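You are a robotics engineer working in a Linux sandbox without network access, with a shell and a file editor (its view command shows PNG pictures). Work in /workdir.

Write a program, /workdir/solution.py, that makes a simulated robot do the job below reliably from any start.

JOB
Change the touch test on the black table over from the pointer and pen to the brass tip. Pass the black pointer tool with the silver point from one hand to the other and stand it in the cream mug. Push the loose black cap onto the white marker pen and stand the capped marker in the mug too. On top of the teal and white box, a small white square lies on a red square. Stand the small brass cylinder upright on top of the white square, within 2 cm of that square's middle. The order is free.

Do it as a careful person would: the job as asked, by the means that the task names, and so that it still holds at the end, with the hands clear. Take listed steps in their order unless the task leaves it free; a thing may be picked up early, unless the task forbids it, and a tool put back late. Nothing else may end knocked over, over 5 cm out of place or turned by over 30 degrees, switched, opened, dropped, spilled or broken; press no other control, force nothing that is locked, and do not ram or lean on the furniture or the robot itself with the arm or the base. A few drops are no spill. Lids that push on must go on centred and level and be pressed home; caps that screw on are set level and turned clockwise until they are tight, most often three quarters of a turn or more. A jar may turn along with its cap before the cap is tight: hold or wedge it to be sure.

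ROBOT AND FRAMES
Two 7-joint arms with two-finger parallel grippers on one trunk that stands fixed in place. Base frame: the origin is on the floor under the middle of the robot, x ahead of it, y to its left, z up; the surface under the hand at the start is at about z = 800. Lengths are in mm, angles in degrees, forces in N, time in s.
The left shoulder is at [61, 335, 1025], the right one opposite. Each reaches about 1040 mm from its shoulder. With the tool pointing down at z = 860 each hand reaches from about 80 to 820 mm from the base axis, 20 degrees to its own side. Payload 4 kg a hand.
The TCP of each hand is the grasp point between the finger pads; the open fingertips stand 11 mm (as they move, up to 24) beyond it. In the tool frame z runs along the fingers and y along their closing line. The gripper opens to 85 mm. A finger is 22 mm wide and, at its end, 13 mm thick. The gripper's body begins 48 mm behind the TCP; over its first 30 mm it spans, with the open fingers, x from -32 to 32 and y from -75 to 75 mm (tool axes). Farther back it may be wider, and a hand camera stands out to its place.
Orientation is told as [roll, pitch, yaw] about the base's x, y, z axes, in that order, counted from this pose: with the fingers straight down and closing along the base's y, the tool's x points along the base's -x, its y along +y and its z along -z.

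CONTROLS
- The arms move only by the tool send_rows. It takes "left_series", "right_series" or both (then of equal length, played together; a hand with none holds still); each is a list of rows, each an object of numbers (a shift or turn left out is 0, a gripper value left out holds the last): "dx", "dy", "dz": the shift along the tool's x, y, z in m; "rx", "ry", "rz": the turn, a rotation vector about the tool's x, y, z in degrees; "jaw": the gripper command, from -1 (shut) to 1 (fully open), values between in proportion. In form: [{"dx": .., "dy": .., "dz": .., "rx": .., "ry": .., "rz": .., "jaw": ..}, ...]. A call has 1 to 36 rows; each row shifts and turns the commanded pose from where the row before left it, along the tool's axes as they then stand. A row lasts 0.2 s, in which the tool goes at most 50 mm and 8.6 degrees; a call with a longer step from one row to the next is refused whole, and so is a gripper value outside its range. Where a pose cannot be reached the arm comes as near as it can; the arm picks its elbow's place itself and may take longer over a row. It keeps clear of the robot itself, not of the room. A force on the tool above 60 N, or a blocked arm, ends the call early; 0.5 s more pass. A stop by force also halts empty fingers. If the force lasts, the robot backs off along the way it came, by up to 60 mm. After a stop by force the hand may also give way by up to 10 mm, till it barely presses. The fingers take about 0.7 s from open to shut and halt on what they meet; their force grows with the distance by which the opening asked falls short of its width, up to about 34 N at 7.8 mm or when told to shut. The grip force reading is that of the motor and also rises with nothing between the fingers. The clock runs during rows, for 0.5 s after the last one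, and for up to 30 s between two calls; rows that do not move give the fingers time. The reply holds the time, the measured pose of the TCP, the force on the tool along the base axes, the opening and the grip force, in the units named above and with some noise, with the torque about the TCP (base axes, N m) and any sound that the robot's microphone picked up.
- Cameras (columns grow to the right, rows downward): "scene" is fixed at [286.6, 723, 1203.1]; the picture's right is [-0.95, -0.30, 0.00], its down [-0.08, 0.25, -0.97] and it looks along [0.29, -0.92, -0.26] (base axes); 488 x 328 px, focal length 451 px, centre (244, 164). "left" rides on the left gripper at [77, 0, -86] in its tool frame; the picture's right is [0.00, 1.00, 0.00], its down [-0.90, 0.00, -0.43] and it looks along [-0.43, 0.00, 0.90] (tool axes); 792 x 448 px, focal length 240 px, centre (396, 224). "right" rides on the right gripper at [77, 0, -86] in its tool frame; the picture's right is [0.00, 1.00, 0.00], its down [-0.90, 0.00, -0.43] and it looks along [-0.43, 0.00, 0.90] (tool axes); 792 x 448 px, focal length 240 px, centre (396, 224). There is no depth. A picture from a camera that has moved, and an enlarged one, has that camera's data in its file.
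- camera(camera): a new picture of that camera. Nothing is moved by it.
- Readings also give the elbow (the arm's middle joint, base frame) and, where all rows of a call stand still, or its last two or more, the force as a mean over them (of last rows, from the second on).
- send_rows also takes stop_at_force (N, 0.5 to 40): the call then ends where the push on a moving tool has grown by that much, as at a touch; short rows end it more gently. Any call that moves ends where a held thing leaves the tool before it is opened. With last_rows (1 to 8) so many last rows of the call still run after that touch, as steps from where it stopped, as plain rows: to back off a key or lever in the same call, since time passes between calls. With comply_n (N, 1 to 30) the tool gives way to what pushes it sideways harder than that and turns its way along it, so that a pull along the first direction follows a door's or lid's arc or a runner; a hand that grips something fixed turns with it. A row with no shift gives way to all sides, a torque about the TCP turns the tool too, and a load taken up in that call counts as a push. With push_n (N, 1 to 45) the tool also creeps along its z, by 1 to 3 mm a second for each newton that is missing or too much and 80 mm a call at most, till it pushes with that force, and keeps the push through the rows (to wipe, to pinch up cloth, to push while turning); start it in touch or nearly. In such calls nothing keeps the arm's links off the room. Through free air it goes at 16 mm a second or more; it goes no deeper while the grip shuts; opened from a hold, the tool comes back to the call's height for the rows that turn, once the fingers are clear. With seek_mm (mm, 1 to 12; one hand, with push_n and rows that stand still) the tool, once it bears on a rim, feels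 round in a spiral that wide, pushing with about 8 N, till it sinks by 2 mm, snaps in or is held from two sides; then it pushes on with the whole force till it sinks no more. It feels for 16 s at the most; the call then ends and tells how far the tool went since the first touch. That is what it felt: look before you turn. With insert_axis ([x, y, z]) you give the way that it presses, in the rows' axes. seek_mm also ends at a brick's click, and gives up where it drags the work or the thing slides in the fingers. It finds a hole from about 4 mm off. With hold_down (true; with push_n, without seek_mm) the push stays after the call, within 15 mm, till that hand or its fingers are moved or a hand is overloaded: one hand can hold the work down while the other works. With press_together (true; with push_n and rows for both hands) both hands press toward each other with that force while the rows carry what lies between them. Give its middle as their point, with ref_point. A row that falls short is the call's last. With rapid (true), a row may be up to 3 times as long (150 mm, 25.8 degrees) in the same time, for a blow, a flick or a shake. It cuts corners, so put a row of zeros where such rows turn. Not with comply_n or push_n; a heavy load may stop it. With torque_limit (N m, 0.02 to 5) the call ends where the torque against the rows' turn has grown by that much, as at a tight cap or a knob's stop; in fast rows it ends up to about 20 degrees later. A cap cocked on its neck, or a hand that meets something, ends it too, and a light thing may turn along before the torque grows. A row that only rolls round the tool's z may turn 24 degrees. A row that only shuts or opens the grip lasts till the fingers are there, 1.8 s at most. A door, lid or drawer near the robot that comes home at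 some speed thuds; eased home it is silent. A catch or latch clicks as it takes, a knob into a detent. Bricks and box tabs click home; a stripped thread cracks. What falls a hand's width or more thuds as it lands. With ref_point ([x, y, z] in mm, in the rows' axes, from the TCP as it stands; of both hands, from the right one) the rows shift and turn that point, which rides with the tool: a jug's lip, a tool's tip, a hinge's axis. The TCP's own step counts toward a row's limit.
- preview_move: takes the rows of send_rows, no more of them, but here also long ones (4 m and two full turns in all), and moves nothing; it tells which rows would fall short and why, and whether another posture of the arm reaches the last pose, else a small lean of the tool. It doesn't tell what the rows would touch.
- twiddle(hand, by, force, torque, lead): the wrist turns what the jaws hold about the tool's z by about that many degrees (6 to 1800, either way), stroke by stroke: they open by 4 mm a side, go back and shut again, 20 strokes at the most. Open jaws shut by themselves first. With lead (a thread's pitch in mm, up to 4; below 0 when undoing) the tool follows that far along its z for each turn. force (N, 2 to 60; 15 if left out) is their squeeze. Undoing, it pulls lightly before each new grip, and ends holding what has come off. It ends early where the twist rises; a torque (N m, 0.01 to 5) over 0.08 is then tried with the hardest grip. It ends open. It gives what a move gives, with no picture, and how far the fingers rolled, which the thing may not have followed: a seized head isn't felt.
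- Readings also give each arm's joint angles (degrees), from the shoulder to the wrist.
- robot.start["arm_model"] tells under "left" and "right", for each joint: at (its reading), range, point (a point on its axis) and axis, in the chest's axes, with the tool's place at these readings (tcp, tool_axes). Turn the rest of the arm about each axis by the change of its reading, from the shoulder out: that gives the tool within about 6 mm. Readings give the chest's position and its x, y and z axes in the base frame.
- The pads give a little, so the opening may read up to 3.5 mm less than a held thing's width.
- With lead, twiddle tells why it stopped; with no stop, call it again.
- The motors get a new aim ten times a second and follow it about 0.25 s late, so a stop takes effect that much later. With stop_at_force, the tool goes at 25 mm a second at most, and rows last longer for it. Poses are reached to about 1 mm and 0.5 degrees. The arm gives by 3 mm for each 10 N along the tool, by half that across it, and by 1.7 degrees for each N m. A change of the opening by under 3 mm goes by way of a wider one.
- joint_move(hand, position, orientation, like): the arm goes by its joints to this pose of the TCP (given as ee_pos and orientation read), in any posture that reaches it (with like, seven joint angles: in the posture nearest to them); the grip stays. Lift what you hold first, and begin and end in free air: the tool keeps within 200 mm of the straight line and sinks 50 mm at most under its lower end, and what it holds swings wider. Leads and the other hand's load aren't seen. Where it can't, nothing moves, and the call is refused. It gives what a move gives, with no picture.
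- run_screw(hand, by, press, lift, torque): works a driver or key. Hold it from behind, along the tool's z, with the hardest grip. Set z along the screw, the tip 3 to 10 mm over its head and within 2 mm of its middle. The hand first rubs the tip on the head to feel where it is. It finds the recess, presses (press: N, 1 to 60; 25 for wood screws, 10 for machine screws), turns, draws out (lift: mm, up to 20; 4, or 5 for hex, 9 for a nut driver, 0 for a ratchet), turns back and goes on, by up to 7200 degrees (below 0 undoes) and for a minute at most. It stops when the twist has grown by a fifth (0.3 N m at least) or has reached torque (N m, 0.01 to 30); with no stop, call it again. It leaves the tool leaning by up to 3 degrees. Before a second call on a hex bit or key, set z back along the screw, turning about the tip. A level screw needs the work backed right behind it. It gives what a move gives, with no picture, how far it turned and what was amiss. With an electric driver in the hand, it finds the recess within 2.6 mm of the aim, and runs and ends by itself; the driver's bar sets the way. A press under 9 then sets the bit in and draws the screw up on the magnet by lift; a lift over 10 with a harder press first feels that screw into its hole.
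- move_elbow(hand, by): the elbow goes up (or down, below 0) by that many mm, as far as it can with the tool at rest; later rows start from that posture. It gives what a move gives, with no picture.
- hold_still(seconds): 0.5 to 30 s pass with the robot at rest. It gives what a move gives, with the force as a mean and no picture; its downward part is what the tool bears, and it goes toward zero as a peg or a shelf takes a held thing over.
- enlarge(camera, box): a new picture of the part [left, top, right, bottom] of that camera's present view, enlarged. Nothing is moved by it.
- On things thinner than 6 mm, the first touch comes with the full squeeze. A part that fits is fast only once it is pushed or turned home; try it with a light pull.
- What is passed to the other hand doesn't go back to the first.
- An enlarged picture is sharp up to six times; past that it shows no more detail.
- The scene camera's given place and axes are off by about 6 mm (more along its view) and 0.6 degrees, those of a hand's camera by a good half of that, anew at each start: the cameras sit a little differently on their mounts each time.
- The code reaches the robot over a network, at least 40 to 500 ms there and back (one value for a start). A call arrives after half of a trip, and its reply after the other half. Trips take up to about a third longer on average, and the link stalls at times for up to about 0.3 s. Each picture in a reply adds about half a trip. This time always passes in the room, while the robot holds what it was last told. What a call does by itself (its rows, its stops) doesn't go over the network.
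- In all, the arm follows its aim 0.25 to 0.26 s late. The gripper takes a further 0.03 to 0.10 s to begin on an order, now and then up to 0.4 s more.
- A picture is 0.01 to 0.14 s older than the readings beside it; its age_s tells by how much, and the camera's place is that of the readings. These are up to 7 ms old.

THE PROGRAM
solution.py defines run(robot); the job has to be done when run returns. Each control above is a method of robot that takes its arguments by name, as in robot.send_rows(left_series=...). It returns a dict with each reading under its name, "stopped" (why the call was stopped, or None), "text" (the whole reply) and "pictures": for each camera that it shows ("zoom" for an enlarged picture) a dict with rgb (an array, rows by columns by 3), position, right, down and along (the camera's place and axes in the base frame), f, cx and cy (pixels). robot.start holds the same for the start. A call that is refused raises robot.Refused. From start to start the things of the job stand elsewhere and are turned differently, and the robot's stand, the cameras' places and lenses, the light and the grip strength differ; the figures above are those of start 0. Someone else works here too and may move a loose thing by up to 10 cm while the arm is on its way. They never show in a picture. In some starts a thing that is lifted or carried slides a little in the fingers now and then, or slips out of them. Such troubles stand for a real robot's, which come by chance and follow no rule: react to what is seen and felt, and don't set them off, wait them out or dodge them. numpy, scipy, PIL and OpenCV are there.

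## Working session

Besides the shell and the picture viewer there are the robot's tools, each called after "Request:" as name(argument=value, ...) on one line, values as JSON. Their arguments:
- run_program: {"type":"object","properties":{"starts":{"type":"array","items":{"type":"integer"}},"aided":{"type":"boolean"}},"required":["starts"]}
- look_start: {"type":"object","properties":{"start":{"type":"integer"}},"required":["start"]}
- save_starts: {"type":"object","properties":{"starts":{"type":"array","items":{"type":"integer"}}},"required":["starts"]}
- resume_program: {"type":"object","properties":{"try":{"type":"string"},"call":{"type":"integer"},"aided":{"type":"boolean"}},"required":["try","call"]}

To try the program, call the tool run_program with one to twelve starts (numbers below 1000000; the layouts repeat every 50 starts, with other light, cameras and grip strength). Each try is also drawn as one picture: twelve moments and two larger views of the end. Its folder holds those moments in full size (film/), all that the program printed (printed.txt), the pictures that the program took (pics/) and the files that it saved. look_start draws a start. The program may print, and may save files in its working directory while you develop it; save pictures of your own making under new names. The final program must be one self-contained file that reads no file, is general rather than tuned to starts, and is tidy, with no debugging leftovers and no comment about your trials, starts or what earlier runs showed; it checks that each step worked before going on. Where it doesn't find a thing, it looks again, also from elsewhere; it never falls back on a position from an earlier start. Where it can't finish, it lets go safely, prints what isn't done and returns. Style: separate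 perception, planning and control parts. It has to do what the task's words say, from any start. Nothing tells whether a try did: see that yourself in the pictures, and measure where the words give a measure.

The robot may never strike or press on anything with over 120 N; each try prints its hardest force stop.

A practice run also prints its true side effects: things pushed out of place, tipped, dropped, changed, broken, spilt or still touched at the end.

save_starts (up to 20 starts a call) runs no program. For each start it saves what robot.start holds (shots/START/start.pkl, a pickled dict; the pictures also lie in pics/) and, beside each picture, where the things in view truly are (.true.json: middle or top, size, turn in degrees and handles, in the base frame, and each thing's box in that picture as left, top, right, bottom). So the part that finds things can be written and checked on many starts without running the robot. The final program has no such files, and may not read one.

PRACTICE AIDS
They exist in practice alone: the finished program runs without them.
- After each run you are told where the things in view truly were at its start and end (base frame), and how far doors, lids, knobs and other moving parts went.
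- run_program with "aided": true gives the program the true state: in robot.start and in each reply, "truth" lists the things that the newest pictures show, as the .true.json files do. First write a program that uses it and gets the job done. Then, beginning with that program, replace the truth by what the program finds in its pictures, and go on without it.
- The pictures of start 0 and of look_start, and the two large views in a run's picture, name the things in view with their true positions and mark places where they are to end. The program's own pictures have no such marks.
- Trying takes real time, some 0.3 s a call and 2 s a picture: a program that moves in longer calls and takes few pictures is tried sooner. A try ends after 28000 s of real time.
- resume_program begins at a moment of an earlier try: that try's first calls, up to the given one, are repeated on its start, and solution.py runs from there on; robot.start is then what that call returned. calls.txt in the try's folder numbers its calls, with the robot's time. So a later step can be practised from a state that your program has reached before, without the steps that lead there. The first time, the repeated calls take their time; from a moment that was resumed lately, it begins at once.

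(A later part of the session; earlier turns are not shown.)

```bash
cd /workdir; cat parts/30_space.py parts/32_plans.py
```

```text
# ======================================================================================
# Planning
# ======================================================================================

# --- what an arm can reach -------------------------------------------------------------

SHOULDER = {hand: np.array([61.0, 335.0 * SIDE[hand], 1025.0]) for hand in HANDS}
UPPER_ARM, FOREARM, WRIST_TO_TCP = 420.8, 314.5, 309.5


def elbow_and_wrist(hand, tools):
    """Where elbow and wrist are at these tool poses, with the elbow up."""
    wrist = along(tools, -WRIST_TO_TCP)
    span = np.linalg.norm(wrist - SHOULDER[hand], axis=-1, keepdims=True)
    out = (wrist - SHOULDER[hand]) / span
    ahead = np.clip((UPPER_ARM ** 2 - FOREARM ** 2 + span ** 2) / (2 * span), 0, UPPER_ARM)
    return SHOULDER[hand] + ahead * out + np.sqrt(UPPER_ARM ** 2 - ahead ** 2) * unit(Z - out * out[..., 2:]), wrist


def twist_of(hand, tools):
    """The twist of tool poses, counted through the range that the wrist can turn."""
    upright = np.swapaxes(rotation(swing(tools[..., :3, 2])), -1, -2) @ tools[..., :3, :3]
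    middle = -20.0 * SIDE[hand]
    return wrap(bearing(upright[..., :3, 0]) - middle) + middle


def strain(hand, tools, slack=1.0):
    """A cost that grows toward the arm's limits and is infinite beyond them."""
    elbow, wrist = elbow_and_wrist(hand, tools)
    reach, forearm, pointing = wrist - SHOULDER[hand], unit(wrist - elbow), tools[..., :3, 2]
    span = np.linalg.norm(reach, axis=-1)
    elbow_axis = unit(np.cross(-Z, reach))
    hinge = np.cross(pointing, forearm)
    backward = np.maximum(-np.sum(hinge * elbow_axis, -1), 0.0)
    roll = angle_between(hinge + (backward[..., None] + 0.3) * elbow_axis, tools[..., :3, 1])
    ahead = np.sum((elbow - SHOULDER[hand]) * unit(reach * (1, 1, 0)), -1)
    shares = np.stack([(span - 600) / 122, (420 - span) / 140, (angle_between(forearm, pointing) - 80) / 33,
                       (roll - 50) / 95, (np.abs(twist_of(hand, tools) + 20 * SIDE[hand]) - 70) / 85,
                       (120 - ahead) / 170, (np.abs(bearing(reach)) - 50) / 50, backward / 0.9,
                       (angle_between(-Z, pointing) - 55) / 50])
    return np.where(shares.max(0) < slack, np.sum(np.maximum(shares, 0) ** 2, 0), np.inf)


# --- obstacles -------------------------------------------------------------------------

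class Solid:
    """An obstacle about a pose: a box with these half sizes or, given a bore, a tube along z."""

    def __init__(self, pose, half, bore=None, margin=0.0):
        self.pose, self.half, self.bore, self.margin = pose, np.array(half, float), bore, margin

    def distance(self, points):
        x, y, z = np.moveaxis(np.abs((points - self.pose[:3, 3]) @ self.pose[:3, :3]), -1, 0)
        if self.bore is None:
            gaps = [x - self.half[0], y - self.half[1], z - self.half[2]]
        else:
            radius = np.hypot(x, y)
            gaps = [np.maximum(radius - self.half[0], self.bore - radius), z - self.half[2]]
        outside = np.sqrt(sum(np.maximum(gap, 0) ** 2 for gap in gaps))
        return outside + np.minimum(functools.reduce(np.maximum, gaps), 0) - self.margin


def block(pose, low, high, margin=0.0):
    low, high = np.array(low, float), np.array(high, float)
    return Solid(pose @ make_pose((low + high) / 2), (high - low) / 2, margin=margin)


def rod(start, end, radius, bore=-np.inf, margin=0.0):
    start, end = np.array(start, float), np.array(end, float)
    pose = make_pose((start + end) / 2, rotation(swing(end - start)))
    return Solid(pose, (radius, radius, np.linalg.norm(end - start) / 2), bore, margin)


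def thing_solids(shape, pose, margin=3.0):
    return [rod(along(pose, z0), along(pose, z1), radius, margin=margin) for z0, z1, radius in shape.solids]


def mug_solids(mug, handle):
    outward = make_pose(mug[:3, 3]) @ turn(Z, handle)
    return [rod(mug[:3, 3], along(mug, MUG.length), MUG.radius, MUG_BORE, 3.0),
            block(outward, (38, -7, -80), (78, 7, -12), 4.0)]


def rig_solids(box):
    """The box and the rig that is built round it, measured from the middle of the box's top."""
    rods = [((32, -8, 347), (32, -8, 800), 45),                  # hanging camera
            ((-15, 65, 440), (-15, 65, 600), 80),                # lamp head
            ((5, 211, -80), (5, 211, 45), 45),                   # lamp foot and arms
            ((5, 211, 35), (-92, 353, 315), 25), ((-92, 353, 315), (-35, 159, 484), 25),
            ((55, -2, 505), (233, -94, 130), 20),                # the camera's lead
            ((233, -94, 130), (251, -57, 29), 12), ((251, -57, 29), (169, 79, -76), 12),
            ((377, 23, -80), (377, 23, 20), 135),                # cable coils
            ((367, -487, -80), (367, -487, 31), 130)]
    blocks = [((-111, -165, -80), (111, 165, 0)),                # the box itself
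              ((137, -97, -80), (500, 200, -68)),                # the lead's loop on the table
              ((184, -540, -80), (300, -430, -10)),              # the coil's plug
              ((-350, -1200, -80), (400, -780, 120))]            # control panel and tray
    return ([rod(*apply(box, (start, end)), radius, margin=5.0) for start, end, radius in rods]
            + [block(box, low, high, 4.0) for low, high in blocks])


@dataclass
class Load:
    """A thing in a hand; grip is its pose in the tool frame."""
    shape: Shape
    grip: np.ndarray


CAMERA_BOXES = np.array([((30, -22, -128), (110, 22, -72)), ((0, -52, -200), (88, 52, -146))], float)


def hand_solids(tool, opening, load=None):
    solids = [block(tool, low, high, 2.0) for low, high in np.vstack([hand_boxes(opening), CAMERA_BOXES])]
    solids.append(rod(along(tool, -150), along(tool, -WRIST_TO_TCP - 50), 55))
    return solids + (thing_solids(load.shape, tool @ load.grip) if load else [])


def arm_solids(hand, tool, opening, load=None, elbow=None):
    guess, wrist = elbow_and_wrist(hand, tool)
    elbow = guess if elbow is None else elbow
    return hand_solids(tool, opening, load) + [rod(wrist, elbow, 55), rod(elbow, SHOULDER[hand], 55)]


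@functools.lru_cache(None)
def bare_hand_spheres(opening):
    spheres = [(0, 0, z, 52) for z in np.arange(-150, -320, -40)]
    for low, high in np.vstack([hand_boxes(opening), CAMERA_BOXES]):
        radius = np.min(high - low) / 2
        counts = np.ceil((high - low - 2 * radius) / (1.4 * radius)).astype(int) + 1
        centres = zip(*grid(*map(np.linspace, low + radius, high - radius, counts)))
        spare = 0.0 if high[2] > 0 else 3.0
        spheres += [(*c, radius + spare) for c in centres] + [(*c, spare) for c in box_corners(low, high)]
    return np.array(spheres, float)


def hand_spheres(opening, load=None):
    """The hand and what it holds as spheres (x, y, z, radius) in the tool frame."""
    spheres = bare_hand_spheres(round(opening))
    if load is None:
        return spheres
    beads = [(*along(load.grip, z), radius) for z0, z1, radius in load.shape.solids
             for z in np.linspace(z0 + 0.7 * radius, z1 - 0.7 * radius, int((z1 - z0) / radius) + 1)]
    return np.vstack([spheres, beads])


def table_gap(tools, spheres):
    return np.min(tools[..., 2, :3] @ spheres[:, :3].T - spheres[:, 3], -1) + tools[..., 2, 3] - TABLE_Z


def clearance(tools, spheres, solids, hand=None, far=40.0):
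    """The least gap between the spheres at each tool pose and the solids; with a hand, its arm counts too."""
    centres, radii = apply(tools, spheres[:, :3]), spheres[:, 3]
    if hand:
        elbow, wrist = elbow_and_wrist(hand, tools)
        forearm = np.stack([wrist + share * (elbow - wrist) for share in (0.25, 0.5, 0.75, 1.0)], -2)
        centres, radii = np.concatenate([centres, forearm], -2), np.append(radii, [55, 60, 60, 60])
    gaps = np.full(centres.shape[:-1], far)
    for solid in solids:
        near = solid.distance(tools[..., :3, 3]) < (650 if hand else 450)
        if near.any():
            gaps[near] = np.minimum(gaps[near], solid.distance(centres[near]) - radii)
    return gaps.min(-1)


def crowding(gap, comfort=20.0):
    """A cost that grows as a gap closes and is infinite once it has."""
    return np.where(gap > 0, 1.5 * np.maximum(1 - gap / comfort, 0) ** 2, np.inf)


class Scene:
    """What is known of where the things rest and what the hands hold."""

    def __init__(self):
        self.poses = {}        # resting things
        self.loads = {}        # by hand
        self.last_seen = {}    # a point for each thing that has gone astray
        self.handle = 0.0

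    def holder(self, shape):
        return next((hand for hand, load in self.loads.items() if load.shape is shape), None)

    def solids(self, without=None):
        solids = []
        for shape, pose in self.poses.items():
            if shape is without:
                continue
            if shape is BOX:
                solids += rig_solids(pose)
            elif shape is MUG:
                solids += mug_solids(pose, self.handle)
            elif shape is WHITE_SQUARE:
                solids.append(block(pose, (-20, -20, -17), (20, 20, 0), 3.0))
            else:
                solids += thing_solids(shape, pose)
        return solids


# --- ways through free air -------------------------------------------------------------

HOME = {hand: tool_pose((430, 290 * SIDE[hand], 980), 35, -45 * SIDE[hand], -35 * SIDE[hand]) for hand in HANDS}


def glide(hand, waypoints, step=35.0, turn_step=8.0):
    """Closely spaced poses through the waypoints, along which lean and twist change evenly."""
    poses = [waypoints[0]]
    for ends in map(np.array, zip(waypoints, waypoints[1:])):
        state = np.column_stack([ends[:, :3, 3], swing(ends[:, :3, 2]), twist_of(hand, ends)])
        change = state[1] - state[0]
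        turning = np.linalg.norm(change[3:6]) + abs(change[6])
        count = int(max(np.linalg.norm(change[:3]) / step, turning / turn_step)) + 1
        states = state[0] + np.linspace(0, 1, count + 1)[1:, None] * change
        poses.extend(make_pose(states[:, :3], rotation(states[:, 3:6]) @ rotation(states[:, 6:] * Z) @ WORKING_AXES))
    return np.array(poses)


def routes(hand, start, goal, spheres, solids):
    """Lists of waypoints that lead clear from start to goal, the best first."""
    def raised(pose, z):
        return shifted(pose, max(z - pose[2, 3], 0) * Z)

    options = [[start, goal]]
    for z in (930, 990, 1050, 1110):
        up, over = raised(start, z), raised(goal, z)
        options += [[start, up, over, goal], [start, up, raised(HOME[hand], z), over, goal],
                    [start, up, make_pose(over[:3, 3], up[:3, :3]), over, goal],
                    [start, up, make_pose(up[:3, 3], over[:3, :3]), over, goal]]
    costs = []
    for waypoints in options:
        poses = glide(hand, waypoints, 15.0, 4.0)
        gaps = np.minimum(clearance(poses, spheres, solids, hand), table_gap(poses, spheres) + 5)
        gaps = gaps + max(1 - gaps[0], 0) * (distance_between(poses, start) < 40)
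        awkward = np.minimum(strain(hand, poses, slack=1.08), 20).max()
        costs.append(len(poses) / 80 + crowding(gaps.min(), 30) + crowding(gaps, 40).mean() + awkward / 4)
    return [options[k] for k in np.argsort(costs) if np.isfinite(costs[k])]


# --- choosing where a hand goes --------------------------------------------------------

@dataclass
class Plan:
    """A hand pauses at hover and then works at tool; grip is that of a thing which it is to take."""
    hand: str
    cost: float
    hover: np.ndarray
    tool: np.ndarray
    opening: float = None
    grip: np.ndarray = None
    partner: "Plan" = None


def best_first(costs, further, batch=250, most=3000):
    """(index, cost) in about rising order; the further, dearer cost is worked out batch by batch."""
    order = np.argsort(costs)[:min(np.isfinite(costs).sum(), most)]
    for start in range(0, len(order), batch):
        indices = order[start:start + batch]
        totals = costs[indices] + further(indices)
        yield from ((indices[k], totals[k]) for k in np.argsort(totals) if np.isfinite(totals[k]))


def backed_off(tools, distance):
    """Tool poses drawn back halfway between their own axis and straight up."""
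    return shifted(tools, distance * unit(Z - tools[..., :3, 2]))


def rolls_of(shape):
    return np.arange(0, 360, 90 if shape is POINTER else 15)


def grasps(shape, stations, slants, depths, favourite, sides=(0, 180)):
    """Tool poses in a thing's frame with their costs.

    The pads meet the axis at a station, a depth behind the fingertips; the tool is slanted
    against the axis, and its camera is toward the back end (side 0) or the front end (180).
    """
    station, slant, depth, side, roll = grid(stations, slants, depths, sides, rolls_of(shape))
    frames = (turn(Z, roll) @ make_pose(np.outer(station, Z)) @ turn(Y, slant) @ turn(Z, side)
              @ make_pose(np.outer(depth - fingertip(2 * shape.radius), Z)))
    costs = ((station - favourite[0]) / 20) ** 2 + ((slant - favourite[1]) / 35) ** 2 + (max(depths) - depth) / 12
    return frames, costs


def from_either_end(shape, choices):
    frames, costs = choices
    return np.concatenate([frames, shape.reversal @ frames]), np.tile(costs, 2)


LOW = (-2, 0, 2, 4, 6.5, 9)
ANY_SLANT = (20, 30, 40, 50, 60, 75, 90, 105, 120, 130, 140, 150, 160)
POINTER_MIDDLE = grasps(POINTER, (48, 56), (75, 90, 105, 120), LOW, (56, 90))
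POINTER_BUTT = grasps(POINTER, (12,), (30, 40, 50, 60), (-1, 1, 3, 6, 9), (12, 45), sides=(0,))
POINTER_ANYHOW = grasps(POINTER, (25, 40, 52), ANY_SLANT, LOW, (42, 90))
MARKER_MIDDLE = grasps(MARKER, (30, 45, 60), (60, 75, 90, 105, 120), LOW, (55, 90))
MARKER_ANYHOW = grasps(MARKER, (30, 55, 80), ANY_SLANT, LOW, (55, 90))
CAP_END = grasps(CAP, (10,), (15, 25, 35, 45, 55), LOW + (12,), (10, 35), sides=(0,))
CAP_ANYHOW = grasps(CAP, (12, 21, 30), ANY_SLANT, LOW, (15, 60))
CAPPED_END = from_either_end(CAPPED, grasps(CAPPED, (16,), (30, 40, 50, 60), LOW, (16, 45), sides=(0,)))
CAPPED_ANYHOW = grasps(CAPPED, (50, 71, 92), ANY_SLANT, LOW, (71, 90))
BRASS_END = from_either_end(BRASS, grasps(BRASS, (15,), (30, 40, 50, 60), LOW + (12,), (15, 42), sides=(0,)))
BRASS_ANYHOW = grasps(BRASS, (12, 20, 28), ANY_SLANT, LOW, (20, 90))


def pick_plans(scene, hand, now, shape, choices, skews=(0,)):
    """Ways to pick up a resting thing. Closing askew, the fingers turn a lying thing into line."""
    pose, width = scene.poses[shape], 2 * shape.radius
    frames, costs = choices
    usable = np.flatnonzero(table_gap(pose @ frames, hand_spheres(width)) > 1.5)
    index, skew, spare = grid(usable, skews, (14, 26) if len(skews) == 1 else (26, 56))
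    frames, openings = frames[index.astype(int)], width + spare
    tools = turned_about(pose @ frames, along(pose @ frames, fingertip(width) - 8), np.outer(skew, Z))
    hovers = backed_off(tools, 70)
    costs = (costs[index.astype(int)] + (skew / 30) ** 2 + 0.4 * (spare < 20) + 0.1 * (spare > 30)
             + 10 * tools[:, 2, 1] ** 2 + np.maximum(strain(hand, tools), strain(hand, hovers)) + distance_between(hovers, now) / 1500)
    solids, itself = scene.solids(without=shape), thing_solids(shape, pose, margin=1.5)

    def further(indices):
        extra = np.zeros(len(indices))
        for opening in np.unique(openings[indices]):
            group = openings[indices] == opening
            way = np.stack([backed_off(tools[indices[group]], distance) for distance in (0, 20, 45, 70)])
            spheres = hand_spheres(opening)
            extra[group] = (crowding(clearance(way, spheres, solids, hand).min(0))
                            + crowding(clearance(way[:2], spheres, itself).min(0), 4.0))
        return extra

    for k, cost in best_first(costs, further):
        yield Plan(hand, cost, hovers[k], tools[k], openings[k], inverse(frames[k]))


def put_plans(scene, hand, now, load, goals, costs, rise):
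    """Ways to lower a held thing by rise to one of the goal poses and to draw the hand back."""
    width = 2 * load.shape.radius
    loaded, opened = hand_spheres(width, load), hand_spheres(width + 16)
    tools = goals @ inverse(load.grip)
    short = np.maximum(-table_gap(tools, hand_spheres(width)), 0)
    tools = shifted(tools, np.outer(short, Z))
    hovers = shifted(tools, rise * Z)
    costs = (costs + np.maximum(strain(hand, tools), strain(hand, hovers)) + distance_between(hovers, now) / 500
             + np.where(short < 15, short / 3, np.inf))
    solids = scene.solids()

    def further(indices):
        down = np.stack([shifted(tools[indices], z * Z) for z in np.linspace(10, rise, 2 + int(rise / 30))])
        back = np.stack([backed_off(tools[indices], distance) for distance in (0, 60)])
        return (crowding(clearance(down, loaded, solids, hand).min(0), 10.0)
                + crowding(clearance(back, opened, solids, hand).min(0)))

    for k, cost in best_first(costs, further, batch=120):
        yield Plan(hand, cost, hovers[k], tools[k], width + 16)


def upright_goals(load, feet, leans):
    """Poses that stand a held thing on its free end at each foot with its lean, at all yaws."""
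    shape, front_down = load.shape, load.grip[2, 2] > 0
    index, yaw = grid(range(len(feet)), np.arange(0, 360, 10))
    index = index.astype(int)
    goals = make_pose(feet[index], rotation(leans[index])) @ turn(Z, yaw) @ standing(shape.length).pose
    return (goals if front_down else goals @ shape.reversal), index


def fit_to_stand(hand, shape, choices, foot):
    """The grasps, each with the least strain of standing the thing at foot added to its cost."""
    frames, costs = choices
    goals = make_pose(foot) @ turn(Z, np.arange(0, 360, 15)) @ standing(shape.length).pose
    upended = np.where(frames[:, 2:3, 2:3] > 0, frames, shape.reversal @ frames)
    return frames, costs + strain(hand, goals @ upended[:, None]).min(1)


def square_goals(scene, load):
    goals, index = upright_goals(load, scene.poses[WHITE_SQUARE][None, :3, 3], np.zeros((1, 3)))
    return goals, np.zeros(len(index))


def mug_goals(scene, load, avoided=()):
    """Poses in the mug that lean toward its wall, away from the spots where the thing was stopped."""
    side, offset, lean = grid(np.arange(0, 360, 30), (4, 10, 16, 22), (0, 4, 8))
    feet = along(scene.poses[MUG], MUG_DEPTH) + heading(side) * offset[:, None]
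    costs = (8 - lean) / 20 + sum(2 * (np.linalg.norm((feet - spot)[:, :2], axis=1) < 12) for spot in avoided)
    fits = offset + MUG_DEPTH * np.tan(np.radians(lean)) + load.shape.radius < MUG_BORE - 4
    goals, index = upright_goals(load, feet[fits], (np.cross(Z, heading(side)) * lean[:, None])[fits])
    return goals, costs[fits][index]


def table_goals(scene, hand, load, choices):
    """Poses on free parts of the table from which the hand can take the thing up again in a chosen way."""
    shape, (frames, prices) = load.shape, choices
    x, y, yaw = grid((440, 500, 560, 620, 680), np.arange(-240, 121, 60), np.arange(0, 360, 15))
    places = make_pose(np.column_stack([x, y, np.full(len(x), TABLE_Z)])) @ turn(Z, yaw)
    rest = shape.rests[-1].pose
    low = table_gap(shifted(rest, TABLE_Z * Z) @ frames, hand_spheres(2 * shape.radius)) > 1.5
    few = np.flatnonzero(low)[np.argsort(prices[low])[:12]]
    again = np.min(strain(hand, (places @ rest)[:, None] @ frames[few]) + prices[few], 1)
    room = crowding(clearance(places, np.array([[0, 0, 20, shape.length / 2]]), scene.solids(), far=70.0), 70)
    goals = (places @ rest)[:, None] @ turn(Z, rolls_of(shape))
    return goals.reshape(-1, 4, 4), np.repeat(again + room, goals.shape[1])


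def meeting_plans(scene, holder, load, choices, backs, opening, brought=None):
    """Ways for the other hand, open that wide or bringing a load, to meet a held thing in the air.

    The choices are its tool poses in the thing's frame, and backs the shifts from them to its hover.
    """
    partner, (frames, prices) = OTHER[holder], choices
    width, spheres = 2 * load.shape.radius, hand_spheres(opening)
    near, off = load.grip @ frames, load.grip @ shifted(frames, backs)
    in_the_way = hand_solids(np.eye(4), width + 16) + hand_solids(make_pose(-30 * Z), width + 16)
    prices = prices + crowding(clearance(np.stack([near, (near + off) / 2, off]), spheres, in_the_way).min(0))
    kept = np.argsort(prices)[:min(np.isfinite(prices).sum(), 32)]

    x, z, tilt, azimuth, twist = grid((440, 500), (950, 1000), np.arange(15, 91, 15),
                                      np.arange(-120, 121, 20), np.arange(-135, 136, 15))
    tools = tool_pose(np.column_stack([x, np.full(len(x), -30.0), z]), tilt, azimuth, twist)
    own = strain(holder, tools) + (z - 950) / 150 + 3 * np.maximum(tools[:, 2, 1] ** 2 - 0.5, 0)
    best = np.argsort(own)[:1500]
    tools, own = tools[best], own[best]
    costs = (own[:, None] + prices[kept] + strain(partner, tools[:, None] @ near[kept])).ravel()
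    solids = scene.solids()

    def poses_of(indices):
        tool, choice = tools[indices // len(kept)], kept[indices % len(kept)]
        return tool, tool @ near[choice], tool @ off[choice]

    def further(indices):
        tool, meet, hover = poses_of(indices)
        extra = strain(partner, hover) / 2 + strain(holder, tool @ make_pose(-70 * Z)) / 2
        for hand, poses, body in ((holder, tool, hand_spheres(width, load)), (partner, meet, spheres),
                                  (partner, hover, hand_spheres(opening, brought))):
            extra += crowding(np.minimum(clearance(poses, body, solids, hand), table_gap(poses, body)) - 10, 30)
        return extra

    for k, cost in best_first(costs, further, batch=120):
        tool, meet, hover = poses_of(k)
        yield Plan(holder, cost, tool, tool, partner=Plan(partner, cost, hover, meet, opening))


def handover_plans(scene, giver, load):
    choices = fit_to_stand(OTHER[giver], POINTER, POINTER_BUTT, along(scene.poses[MUG], MUG_DEPTH))
    return meeting_plans(scene, giver, load, choices, -60 * choices[0][:, :3, 2], 2 * POINTER.radius + 22)


CAP_STANDOFF = 45.0


def seated(roll):
    """The cap's pose on the marker."""
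    return make_pose(CAPPED.length * Z) @ turn(Z, roll) @ turn(X, 180)


def capping_plans(scene, holder, marker, cap):
    frames = seated(rolls_of(CAP)) @ inverse(cap.grip)
    in_line = np.abs((marker.grip @ frames)[:, 1, 1])    # crossed hands see each other's load from the side
    return meeting_plans(scene, holder, marker, (frames, in_line ** 2), CAP_STANDOFF * Z, 2 * CAP.radius, cap)


def look_plans(hand, now, point, spheres, solids, screens, facing=None, used=(), steepest=80):
    """Poses from which the hand's camera sees a point past the screens.

    It should look along facing (either way), if that is given, and not from an eye used before.
    """
    tilt, azimuth, twist, distance = grid(np.arange(5, steepest, 12.5), np.arange(-180, 180, 20),
                                          np.arange(-90, 91, 30), (220, 300, 400))
    tools = tool_pose(np.zeros(3), tilt, azimuth, twist)
    eyes = point - distance[:, None] * tools[:, :3, 2]
    tools = shifted(tools, eyes - tools[:, :3, :3] @ CAMERA_PLACE)
    costs = (strain(hand, tools) + distance / 300 + distance_between(tools, now) / 700
             + crowding(table_gap(tools, spheres) - 30, 40))
    if facing is not None:
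        costs += 3 * (1 - np.abs(tools[:, :3, 2] @ facing))
    for eye in used:
        costs += 3 * np.maximum(1 - angle_between(eyes - point, eye - point) / 50, 0)

    def further(indices):
        sight = np.array([(*(CAMERA_PLACE + reach * Z), 8.0) for reach in np.arange(40, 380, 12)])
        hidden = [clearance(tools[k][None], sight[sight[:, 2] - CAMERA_PLACE[2] < distance[k] - 50], screens)[0] < 0
                  for k in indices]
        return crowding(clearance(tools[indices], spheres, solids, hand, 60.0) - 15, 40) + 3.0 * np.array(hidden)

    for k, cost in best_first(costs, further, batch=80):
        yield Plan(hand, cost, tools[k], tools[k])
```

```bash
cd /workdir; cat parts/40_control.py parts/50_skills.py
```

```text
# ======================================================================================
# Control
# ======================================================================================

class Trouble(Exception):
    """A step did not go as planned."""


def rows_along(poses):
    steps = inverse(poses[:-1]) @ poses[1:]
    values = np.hstack([steps[:, :3, 3] / 1000, Rotation.from_matrix(steps[:, :3, :3]).as_rotvec(degrees=True)])
    return [dict(zip(("dx", "dy", "dz", "rx", "ry", "rz"), row)) for row in values.tolist()]


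def jaw_for(opening):
    return float(np.clip(2 * opening / FULL_OPENING - 1, -1, 1))


class Arms:
    """The two arms and their latest readings."""

    MOST_ROWS = 36
    STILL = {"dx": 0.0}

    def __init__(self, robot):
        self.robot, self.reply = robot, robot.start

    def tool(self, hand):
        turned = Rotation.from_euler("xyz", self.reply[f"{hand}_orientation"], degrees=True).as_matrix()
        return make_pose(self.reply[f"{hand}_ee_pos"], turned @ READING_AXES)

    def opening(self, hand):
        return float(self.reply[f"{hand}_gripper_width"])

    def force(self, hand):
        return np.array(self.reply[f"{hand}_ft_force"], float)

    def elbow(self, hand):
        return np.array(self.reply[f"{hand}_elbow"], float)

    def heard(self, sound):
        return any(sound in line for line in self.reply["text"].splitlines() if line.startswith("heard"))

    def send(self, series, **options):
        """Play the rows of one or both hands; returns why they were stopped, or None."""
        length = max(map(len, series.values())) + 1
        for start in range(0, length, self.MOST_ROWS):
            part = {f"{hand}_series": (rows + [self.STILL] * (length - len(rows)))[start:start + self.MOST_ROWS]
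                    for hand, rows in series.items()}
            self.reply = self.robot.send_rows(**part, **options)
            if self.reply["stopped"]:
                break
        return self.reply["stopped"]

    def rows_to(self, hand, waypoints, step=35.0):
        return rows_along(glide(hand, [self.tool(hand), *waypoints], step))

    def can_follow(self, hand, waypoints):
        poses = glide(hand, [self.tool(hand), *waypoints], 60.0, 15.0)
        poses = poses[np.unique(np.linspace(0, len(poses) - 1, self.MOST_ROWS + 1).round().astype(int))]
        try:
            return "fall short" not in self.robot.preview_move(**{f"{hand}_series": rows_along(poses)})["text"]
        except self.robot.Refused:
            return False

    def move(self, hand, waypoints, opening=None, step=35.0):
        rows = self.rows_to(hand, waypoints, step)
        if opening is not None:
            rows[0]["jaw"] = jaw_for(opening)
        stopped = self.send({hand: rows})
        if stopped or distance_between(self.tool(hand), waypoints[-1]) > 25:
            raise Trouble(f"the {hand} hand did not get through: {stopped or 'it fell short'}")

    def settle(self, hand, goal):
        """Take out what is left between the hand and its goal."""
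        for _ in range(2):
            if distance_between(self.tool(hand), goal, lever=50.0) > 1.2:
                self.move(hand, [goal])

    def feel(self, hand, goal, force):
        """Go slowly and straight to a goal; returns whether something was met on the way."""
        return bool(self.send({hand: self.rows_to(hand, [goal], 5.0)}, stop_at_force=force))

    def nudge(self, hand, by):
        self.send({hand: self.rows_to(hand, [shifted(self.tool(hand), by)]) + [self.STILL]})

    def set_opening(self, hand, opening):
        self.send({hand: [{"jaw": jaw_for(opening)}, self.STILL]})


class Eyes:
    """The two hand cameras."""

    def __init__(self, arms):
        self.arms = arms
        self.mount_errors = {hand: np.eye(4) for hand in HANDS}

    def view(self, hand, picture):
        view = View(picture, hand, {h: (self.arms.tool(h), self.arms.opening(h)) for h in HANDS})
        view.correct(self.mount_errors[hand])
        return view

    def wide(self, hand):
        return self.view(hand, self.arms.robot.camera(camera=hand)["pictures"][hand])

    def close(self, wide, points, margin=15.0):
        """An enlarged view round these points, as a list that is empty if the wide view does not hold them."""
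        size = np.array(wide.rgb.shape[1::-1])
        pixels = wide.project(points)
        pixels = pixels[np.all((pixels > 0) & (pixels < size), -1)]
        if len(pixels) < 0.4 * len(points):
            return []
        needed = np.ptp(pixels, axis=0) + 2 * margin / wide.pixel_size(points.mean(0))
        extent = size * np.clip(np.max(needed / size), 1 / 5, 1)
        corner = np.clip((pixels.min(0) + pixels.max(0) - extent) / 2, 0, size - extent)
        box = np.concatenate([corner, corner + extent]).round().astype(int).tolist()
        return [self.view(wide.hand, self.arms.robot.enlarge(camera=wide.hand, box=box)["pictures"]["zoom"])]


# --- skills: moving about, keeping track of things, picking, putting and meeting ------

WORK_AREA = (280, 1020, -480, 300)
BOX_AREA = (500, 900, 50, 450)
SURVEY = [{"left": tool_pose((400, 170, 1040), 0, 0, -90), "right": tool_pose((400, -200, 1040), 0, 0, 90)},
          {"left": tool_pose((420, 110, 1020), 20, -20, 0), "right": tool_pose((420, -220, 1020), 20, 10, 0)},
          {"left": tool_pose((600, 40, 1020), 35, -25, -10), "right": tool_pose((620, -230, 1020), 35, 10, 0)}]
LEAST_SCORE = {POINTER: 0.28, MARKER: 0.28, CAPPED: 0.28, CAP: 0.38, BRASS: 0.32, MUG: 0.38,
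               BOX: 0.45, RED_SQUARE: 0.28, WHITE_SQUARE: 0.3}
LEAST_HELD_SCORE = 0.2


def outline_points(shape, pose):
    return np.vstack([apply(pose, shape.points), along(pose, shape.length)])


class Skills:
    """Steps that join perception, planning and control; each raises Trouble if it does not work."""

    def __init__(self, robot):
        self.arms = Arms(robot)
        self.eyes = Eyes(self.arms)
        self.scene = Scene()
        self.placed = set()

    # Moving about

    def body(self, hand, opening=0.0):
        return hand_spheres(max(self.arms.opening(hand), opening), self.scene.loads.get(hand))

    def arm_solids(self, hand):
        return arm_solids(hand, self.arms.tool(hand), self.arms.opening(hand), self.scene.loads.get(hand),
                          self.arms.elbow(hand))

    def travel(self, hand, goal, onward=(), opening=None):
        """Take a hand to a goal from which it can go onward; returns whether there was a way."""
        solids = self.scene.solids() + self.arm_solids(OTHER[hand])
        for waypoints in routes(hand, self.arms.tool(hand), goal, self.body(hand, opening or 0.0), solids)[:3]:
            if self.arms.can_follow(hand, [*waypoints[1:], *onward]):
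                try:
                    self.arms.move(hand, waypoints[1:], opening, step=30.0 if hand in self.scene.loads else 45.0)
                finally:
                    self.check_holds()
                return True
        return False

    def go_home(self, hand):
        if distance_between(self.arms.tool(hand), HOME[hand]) > 30 and not self.travel(hand, HOME[hand]):
            raise Trouble(f"the {hand} hand finds no way back")

    def first_that(self, works, plans, most=8):
        """The first plan for which works is true; plans much like one that has failed are passed over."""
        failed = []
        for plan in plans:
            if all(other.hand != plan.hand or distance_between(other.tool, plan.tool) > 25 for other in failed):
                if works(plan):
                    return plan
                failed.append(plan)
                if len(failed) == most:
                    break
        raise Trouble("no way was found to get there")

    def approach(self, plan):
        opening = None if plan.hand in self.scene.loads else plan.opening
        return self.travel(plan.hand, plan.hover, [plan.tool], opening)

    def back_off(self, hand, distance=60.0):
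        self.arms.move(hand, [backed_off(self.arms.tool(hand), distance)], step=20.0)

    def check_holds(self):
        for hand, load in list(self.scene.loads.items()):
            if self.arms.opening(hand) < 4:
                del self.scene.loads[hand]
                self.scene.last_seen[load.shape] = np.append(self.arms.tool(hand)[:2, 3], TABLE_Z)
                raise Trouble(f"the {load.shape.name} slipped out of the {hand} hand")

    # Keeping track of things

    def survey(self):
        """Views of the whole table, with which the cameras are calibrated."""
        views = [self.eyes.view(hand, self.arms.robot.start["pictures"][hand]) for hand in HANDS]
        for poses in SURVEY:
            if self.arms.send({hand: self.arms.rows_to(hand, [poses[hand]], 45.0) for hand in HANDS}):
                break
            views += [self.eyes.wide(hand) for hand in HANDS]
        self.eyes.mount_errors = calibrate(views)
        return views

    def recognise(self, shape, views, area):
        """Look for a resting thing where it was and within an area; returns whether it was found."""
        scene = self.scene
        if shape is BOX:
            found = [(pose @ turn(Z, 180 * (pose[0, 0] < 0)), score) for pose, score in search(BOX, views, area, count=3)]
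        elif shape is WHITE_SQUARE:
            red, score = max(search(RED_SQUARE, views, area, scene.poses[BOX][2, 3], 3), key=lambda fit: fit[1])
            found = search(shape, views, around(red[:3, 3], 12), red[2, 3], 2) if score > LEAST_SCORE[RED_SQUARE] else []
        else:
            found = search(shape, views, area)
            if shape in scene.last_seen and BOX in scene.poses:
                top = scene.poses[BOX]
                found += search(shape, views, np.add(np.repeat(top[:2, 3], 2), (-111, 111, -165, 165)), top[2, 3], 2)
            solids = scene.solids(without=shape)
            found = [fit for fit in found if all(solid.distance(shape.middle(fit[0])) > 0 for solid in solids)]
        if shape in scene.poses:
            found.append(fit_resting(shape, scene.poses[shape], views))
            found[-1] = (found[-1][0], found[-1][1] + 0.03)
        pose, score = max(found, key=lambda fit: fit[1], default=(None, 0.0))
        if score < LEAST_SCORE[shape]:
            return False
        moved = shape not in scene.poses or distance_between(pose, scene.poses[shape]) > 10
        scene.poses[shape] = fit_resting(shape, pose, views, reach=1.5, finest=0.3)[0]
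        scene.last_seen.pop(shape, None)
        if shape is MUG and moved:
            scene.handle = handle_bearing(scene.poses[MUG], views)
        return True

    def look(self, hand, shape, pose):
        wide = self.eyes.wide(hand)
        return [wide] + self.eyes.close(wide, outline_points(shape, pose))

    def watch(self, hand, point, keep_from=(), **wishes):
        """Take a hand to where its camera sees a point."""
        screens = self.scene.solids() + list(keep_from)
        solids = screens + self.arm_solids(OTHER[hand])
        opening = None if hand in self.scene.loads else FULL_OPENING
        plans = look_plans(hand, self.arms.tool(hand), point, self.body(hand, opening or 0.0), solids,
                           screens if keep_from else solids, **wishes)
        self.first_that(lambda plan: self.travel(hand, plan.tool, opening=opening), plans)

    def free_hand(self, point):
        """The hand that is best placed to look at a point."""
        return min(HANDS, key=lambda hand: np.linalg.norm(point - SHOULDER[hand]) + 500 * (hand in self.scene.loads))

    def find(self, shape):
        """Look for a thing whose place is not known: round where it was last, then all over the table."""
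        if shape in self.scene.poses:
            return
        area = BOX_AREA if shape in (BOX, WHITE_SQUARE) else WORK_AREA
        spots = [np.array([x, y, TABLE_Z]) for x in (0.75 * area[0] + 0.25 * area[1], 0.25 * area[0] + 0.75 * area[1])
                 for y in (0.75 * area[2] + 0.25 * area[3], 0.25 * area[2] + 0.75 * area[3])]
        last = self.scene.last_seen.get(shape)
        rounds = [([last], around(last, 170)), ([last], around(last, 250))] if last is not None else []
        views = []
        for points, region in rounds + [(spots, area), (spots, area)]:
            for point in points:
                hand = self.free_hand(point)
                try:
                    self.go_home(OTHER[hand])
                    self.watch(hand, point + 30 * Z, used=[view.eye for view in views], steepest=60)
                except Trouble:
                    continue
                views.append(self.eyes.wide(hand))
            if views and self.recognise(shape, views, region):
                return
        raise Trouble(f"the {shape.name} was not found")

    def confirm(self, shape, views):
        """Make sure that a thing is where these views show it, and that its neighbours have not been moved."""
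        scene = self.scene
        middle = shape.middle(scene.poses[shape])
        if not self.recognise(shape, views, around(middle, 40 if shape is WHITE_SQUARE else 120)):
            del scene.poses[shape]
            scene.last_seen[shape] = middle
            raise Trouble(f"the {shape.name} is no longer where it was")
        for other in {POINTER, MARKER, CAPPED, CAP, BRASS, MUG} & set(scene.poses) - self.placed - {shape}:
            pose = scene.poses[other]
            near = np.linalg.norm(other.middle(pose) - middle) < 260
            if near and views_of(other, pose, views) and fit_resting(other, pose, views, 3.0, 1.0)[1] < LEAST_SCORE[other]:
                self.recognise(other, views, around(other.middle(pose), 120))

    def measure_grip(self, hand, wides):
        """Measure how a thing sits in a hand, from enlargements of these views."""
        load = self.scene.loads[hand]
        points = outline_points(load.shape, self.arms.tool(hand) @ load.grip)
        views = [view for wide in wides for view in self.eyes.close(wide, points)]
        grip, score = fit_held(load.shape, load.grip, views, hand)
        if score > LEAST_HELD_SCORE:
            load.grip = grip

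    # Picking and putting

    def pick(self, shape, planner):
        """Pick a thing up by the first of planner()'s plans that can be carried out; returns the hand."""
        def approach_alone(plan):
            self.go_home(OTHER[plan.hand])
            return self.approach(plan)

        for _ in range(4):
            self.find(shape)
            plan, expected = self.first_that(approach_alone, planner()), self.scene.poses[shape]
            self.confirm(shape, self.look(plan.hand, shape, expected))
            if distance_between(self.scene.poses[shape], expected) < 12:
                break
        else:
            raise Trouble(f"the {shape.name} does not stay in one place")
        hand, change = plan.hand, self.scene.poses[shape] @ inverse(expected)
        goal = change @ plan.tool
        self.arms.move(hand, [backed_off(goal, 45)], step=15.0)
        if self.arms.feel(hand, goal, 5.0) and distance_between(self.arms.tool(hand), goal) > 4:
            self.back_off(hand)
            raise Trouble(f"the fingers met something on their way to the {shape.name}")
        self.arms.settle(hand, goal)
        self.arms.set_opening(hand, 0.0)
        if not -5.5 < self.arms.opening(hand) - 2 * shape.radius < 3:
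            self.arms.set_opening(hand, plan.opening)
            self.back_off(hand)
            raise Trouble(f"the fingers did not close properly on the {shape.name}")
        del self.scene.poses[shape]
        self.scene.loads[hand] = Load(shape, plan.grip)
        try:
            self.arms.move(hand, [shifted(goal, 50 * Z)], step=15.0)
        finally:
            self.check_holds()
        return hand

    def lower(self, plan):
        """Lower a load until it touches; returns how far above its planned place it stopped."""
        self.arms.settle(plan.hand, plan.hover)
        self.arms.feel(plan.hand, shifted(plan.tool, -12 * Z), 3.0)
        self.check_holds()
        return self.arms.tool(plan.hand)[2, 3] - plan.tool[2, 3]

    def let_go(self, plan):
        """Open the fingers a little and draw them back; the thing is taken to stay as it was held."""
        hand = plan.hand
        load = self.scene.loads.pop(hand)
        self.scene.poses[load.shape] = self.arms.tool(hand) @ load.grip
        self.arms.set_opening(hand, plan.opening)
        self.back_off(hand)

    def lay_down(self, hand, choices):
        """Lay a held thing on a free part of the table, so that it can be taken up in one of the chosen ways."""
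        load = self.scene.loads[hand]
        self.go_home(OTHER[hand])
        self.measure_grip(hand, [self.eyes.wide(hand)])
        goals, costs = table_goals(self.scene, hand, load, choices)
        plan = self.first_that(self.approach, put_plans(self.scene, hand, self.arms.tool(hand), load, goals, costs, 35))
        self.lower(plan)
        self.let_go(plan)
        place = load.shape.middle(self.scene.poses.pop(load.shape))
        self.scene.last_seen[load.shape] = place
        self.arms.set_opening(hand, FULL_OPENING)
        self.recognise(load.shape, [self.eyes.wide(hand)], around(place, 80))

    def take(self, shape, hands, wanted, anyhow, usable):
        """Have one of these hands hold a thing in a usable way, laying it down for a new grasp if need be.

        wanted(hand) gives the grasps that suit what comes next, and anyhow those that do to fetch it.
        """
        def planner():
            lying_down = abs(self.scene.poses[shape][2, 2]) < 0.5
            skews = np.arange(-45, 46, 15) if lying_down else (0,)
            ways = [lambda h: pick_plans(self.scene, h, self.arms.tool(h), shape, wanted(h)),
                    lambda h: pick_plans(self.scene, h, self.arms.tool(h), shape, anyhow, skews)]
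            for way in ways:
                yield from heapq.merge(*map(way, hands), key=lambda plan: plan.cost)

        for _ in range(3):
            hand = self.scene.holder(shape) or self.pick(shape, planner)
            if usable(hand, self.scene.loads[hand]):
                return hand
            hands = [hand]
            self.lay_down(hand, wanted(hand))
        raise Trouble(f"no usable grasp of the {shape.name} was found")

    def bring_over(self, hand, target, planner):
        """Carry a load to its hover over a target while the other hand watches; returns the plan."""
        watcher = OTHER[hand]

        def approach_watched(plan):
            load = self.scene.loads[hand]
            busy = [solid for tool in (plan.hover, plan.tool) for solid in arm_solids(hand, tool, plan.opening)]
            self.watch(watcher, along(plan.hover @ load.grip, load.shape.length / 2), busy, facing=plan.tool[:3, 1])
            return self.approach(plan)

        self.find(target)
        plan = self.first_that(approach_watched, planner())
        for _ in range(3):
            wides = [self.eyes.wide(h) for h in HANDS]
            self.measure_grip(hand, wides)
            points = outline_points(target, self.scene.poses[target])
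            self.confirm(target, [view for wide in wides for view in self.eyes.close(wide, points, 120.0)] or wides)
            before = self.arms.tool(hand)
            far = distance_between(next(planner(), plan).hover, before) > 60
            plan = self.first_that(approach_watched if far else self.approach, planner())
            if distance_between(plan.hover, before) < 30:
                return plan
        raise Trouble(f"the hand does not come to rest over the {target.name}")

    # Working with both hands

    def meet(self, plans):
        """Bring both hands to their hovers; returns the plan of the hand that is to come closer."""
        def approach_both(plan):
            partner = plan.partner
            body = hand_spheres(self.arms.opening(plan.hand), self.scene.loads[plan.hand])
            if clearance(plan.tool[None], body, self.arm_solids(partner.hand), plan.hand)[0] < 25:
                self.go_home(partner.hand)
            return self.travel(plan.hand, plan.tool, [plan.tool @ make_pose(-70 * Z)]) and self.approach(partner)

        return self.first_that(approach_both, plans).partner

    def held_pose(self, hand):
        return self.arms.tool(hand) @ self.scene.loads[hand].grip

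    def hand_on(self, giver, load):
        """Open the giver's fingers, draw them back and make sure that the other hand has the load."""
        del self.scene.loads[giver]
        self.scene.loads[OTHER[giver]] = load
        self.arms.set_opening(giver, 2 * load.shape.radius + 18)
        self.arms.move(giver, [self.arms.tool(giver) @ make_pose(-70 * Z)], step=15.0)
        self.check_holds()

    def pass_pointer(self, giver):
        receiver = OTHER[giver]
        plan = self.meet(handover_plans(self.scene, giver, self.scene.loads[giver]))
        expected = self.held_pose(giver)
        self.measure_grip(giver, [self.eyes.wide(hand) for hand in HANDS])
        change = self.held_pose(giver) @ inverse(expected)
        hover, goal = change @ plan.hover, change @ plan.tool
        holding = hand_solids(self.arms.tool(giver), self.arms.opening(giver))
        if clearance(np.array([hover, goal]), hand_spheres(plan.opening), holding).min() < 0:
            raise Trouble("the pointer has slid too far to be taken as planned")
        self.arms.move(receiver, [hover], step=15.0)
        if not self.arms.feel(receiver, goal, 4.0):
            self.arms.settle(receiver, goal)
            self.arms.set_opening(receiver, 0.0)
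        if self.arms.opening(giver) < 4 or not -5.5 < self.arms.opening(receiver) - 2 * POINTER.radius < 3:
            self.arms.set_opening(receiver, plan.opening)
            self.arms.move(receiver, [hover], step=15.0)
            self.check_holds()
            raise Trouble(f"the {receiver} hand did not get hold of the pointer")
        self.hand_on(giver, Load(POINTER, inverse(self.arms.tool(receiver)) @ self.held_pose(giver)))

    def aim_cap(self, marker_hand):
        """Line the cap up in front of the nib; returns the cap hand's pose with the cap home."""
        cap_hand, loads = OTHER[marker_hand], self.scene.loads
        self.meet(capping_plans(self.scene, marker_hand, loads[marker_hand], loads[cap_hand]))
        for _ in range(4):
            wides = [self.eyes.wide(hand) for hand in HANDS]
            for hand in HANDS:
                self.measure_grip(hand, wides)
            marker, now = self.held_pose(marker_hand), self.arms.tool(cap_hand)
            seats = marker @ seated(np.arange(0, 360, 0.5)) @ inverse(loads[cap_hand].grip)
            seat = seats[np.argmin(distance_between(seats, now, lever=1000.0))]
            hover = shifted(seat, CAP_STANDOFF * marker[:3, 2])
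            holding = hand_solids(self.arms.tool(marker_hand), self.arms.opening(marker_hand))
            if clearance(seat[None], hand_spheres(2 * CAP.radius), holding)[0] < 3:
                raise Trouble("marker or cap has slid too far for the hands to come together")
            self.arms.move(cap_hand, [hover], step=15.0)
            self.arms.settle(cap_hand, hover)
            if distance_between(hover, now) < 8:
                return seat
        raise Trouble("the cap could not be lined up with the marker")

    def press_cap(self, marker_hand):
        cap_hand = OTHER[marker_hand]
        seat, axis = self.aim_cap(marker_hand), self.held_pose(marker_hand)[:3, 2]
        unloaded = self.arms.force(cap_hand) - self.arms.force(marker_hand)

        def push():
            return (self.arms.force(cap_hand) - self.arms.force(marker_hand) - unloaded) @ axis / 2

        def gap():
            return (self.arms.tool(cap_hand) - seat)[:3, 3] @ axis

        self.arms.feel(cap_hand, shifted(seat, 4 * axis), 8.0)
        fast = False
        if gap() < 18:
            while push() < 30 and gap() > -20 and not self.arms.heard("snap"):
                self.arms.nudge(cap_hand, -2.0 * axis)
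                self.check_holds()
            deepest = gap()
            while not fast and gap() < deepest + 20:
                self.arms.nudge(cap_hand, axis * max(push() / 3, 1.0))
                fast = push() < -3
        if not fast:
            self.arms.move(cap_hand, [shifted(seat, CAP_STANDOFF * axis)], step=10.0)
            self.check_holds()
            raise Trouble("the cap did not go on")
        self.arms.nudge(cap_hand, -1.5 * axis)
        self.check_holds()
        self.hand_on(marker_hand, Load(CAPPED, self.scene.loads[cap_hand].grip @ inverse(seated(0.0))))
```

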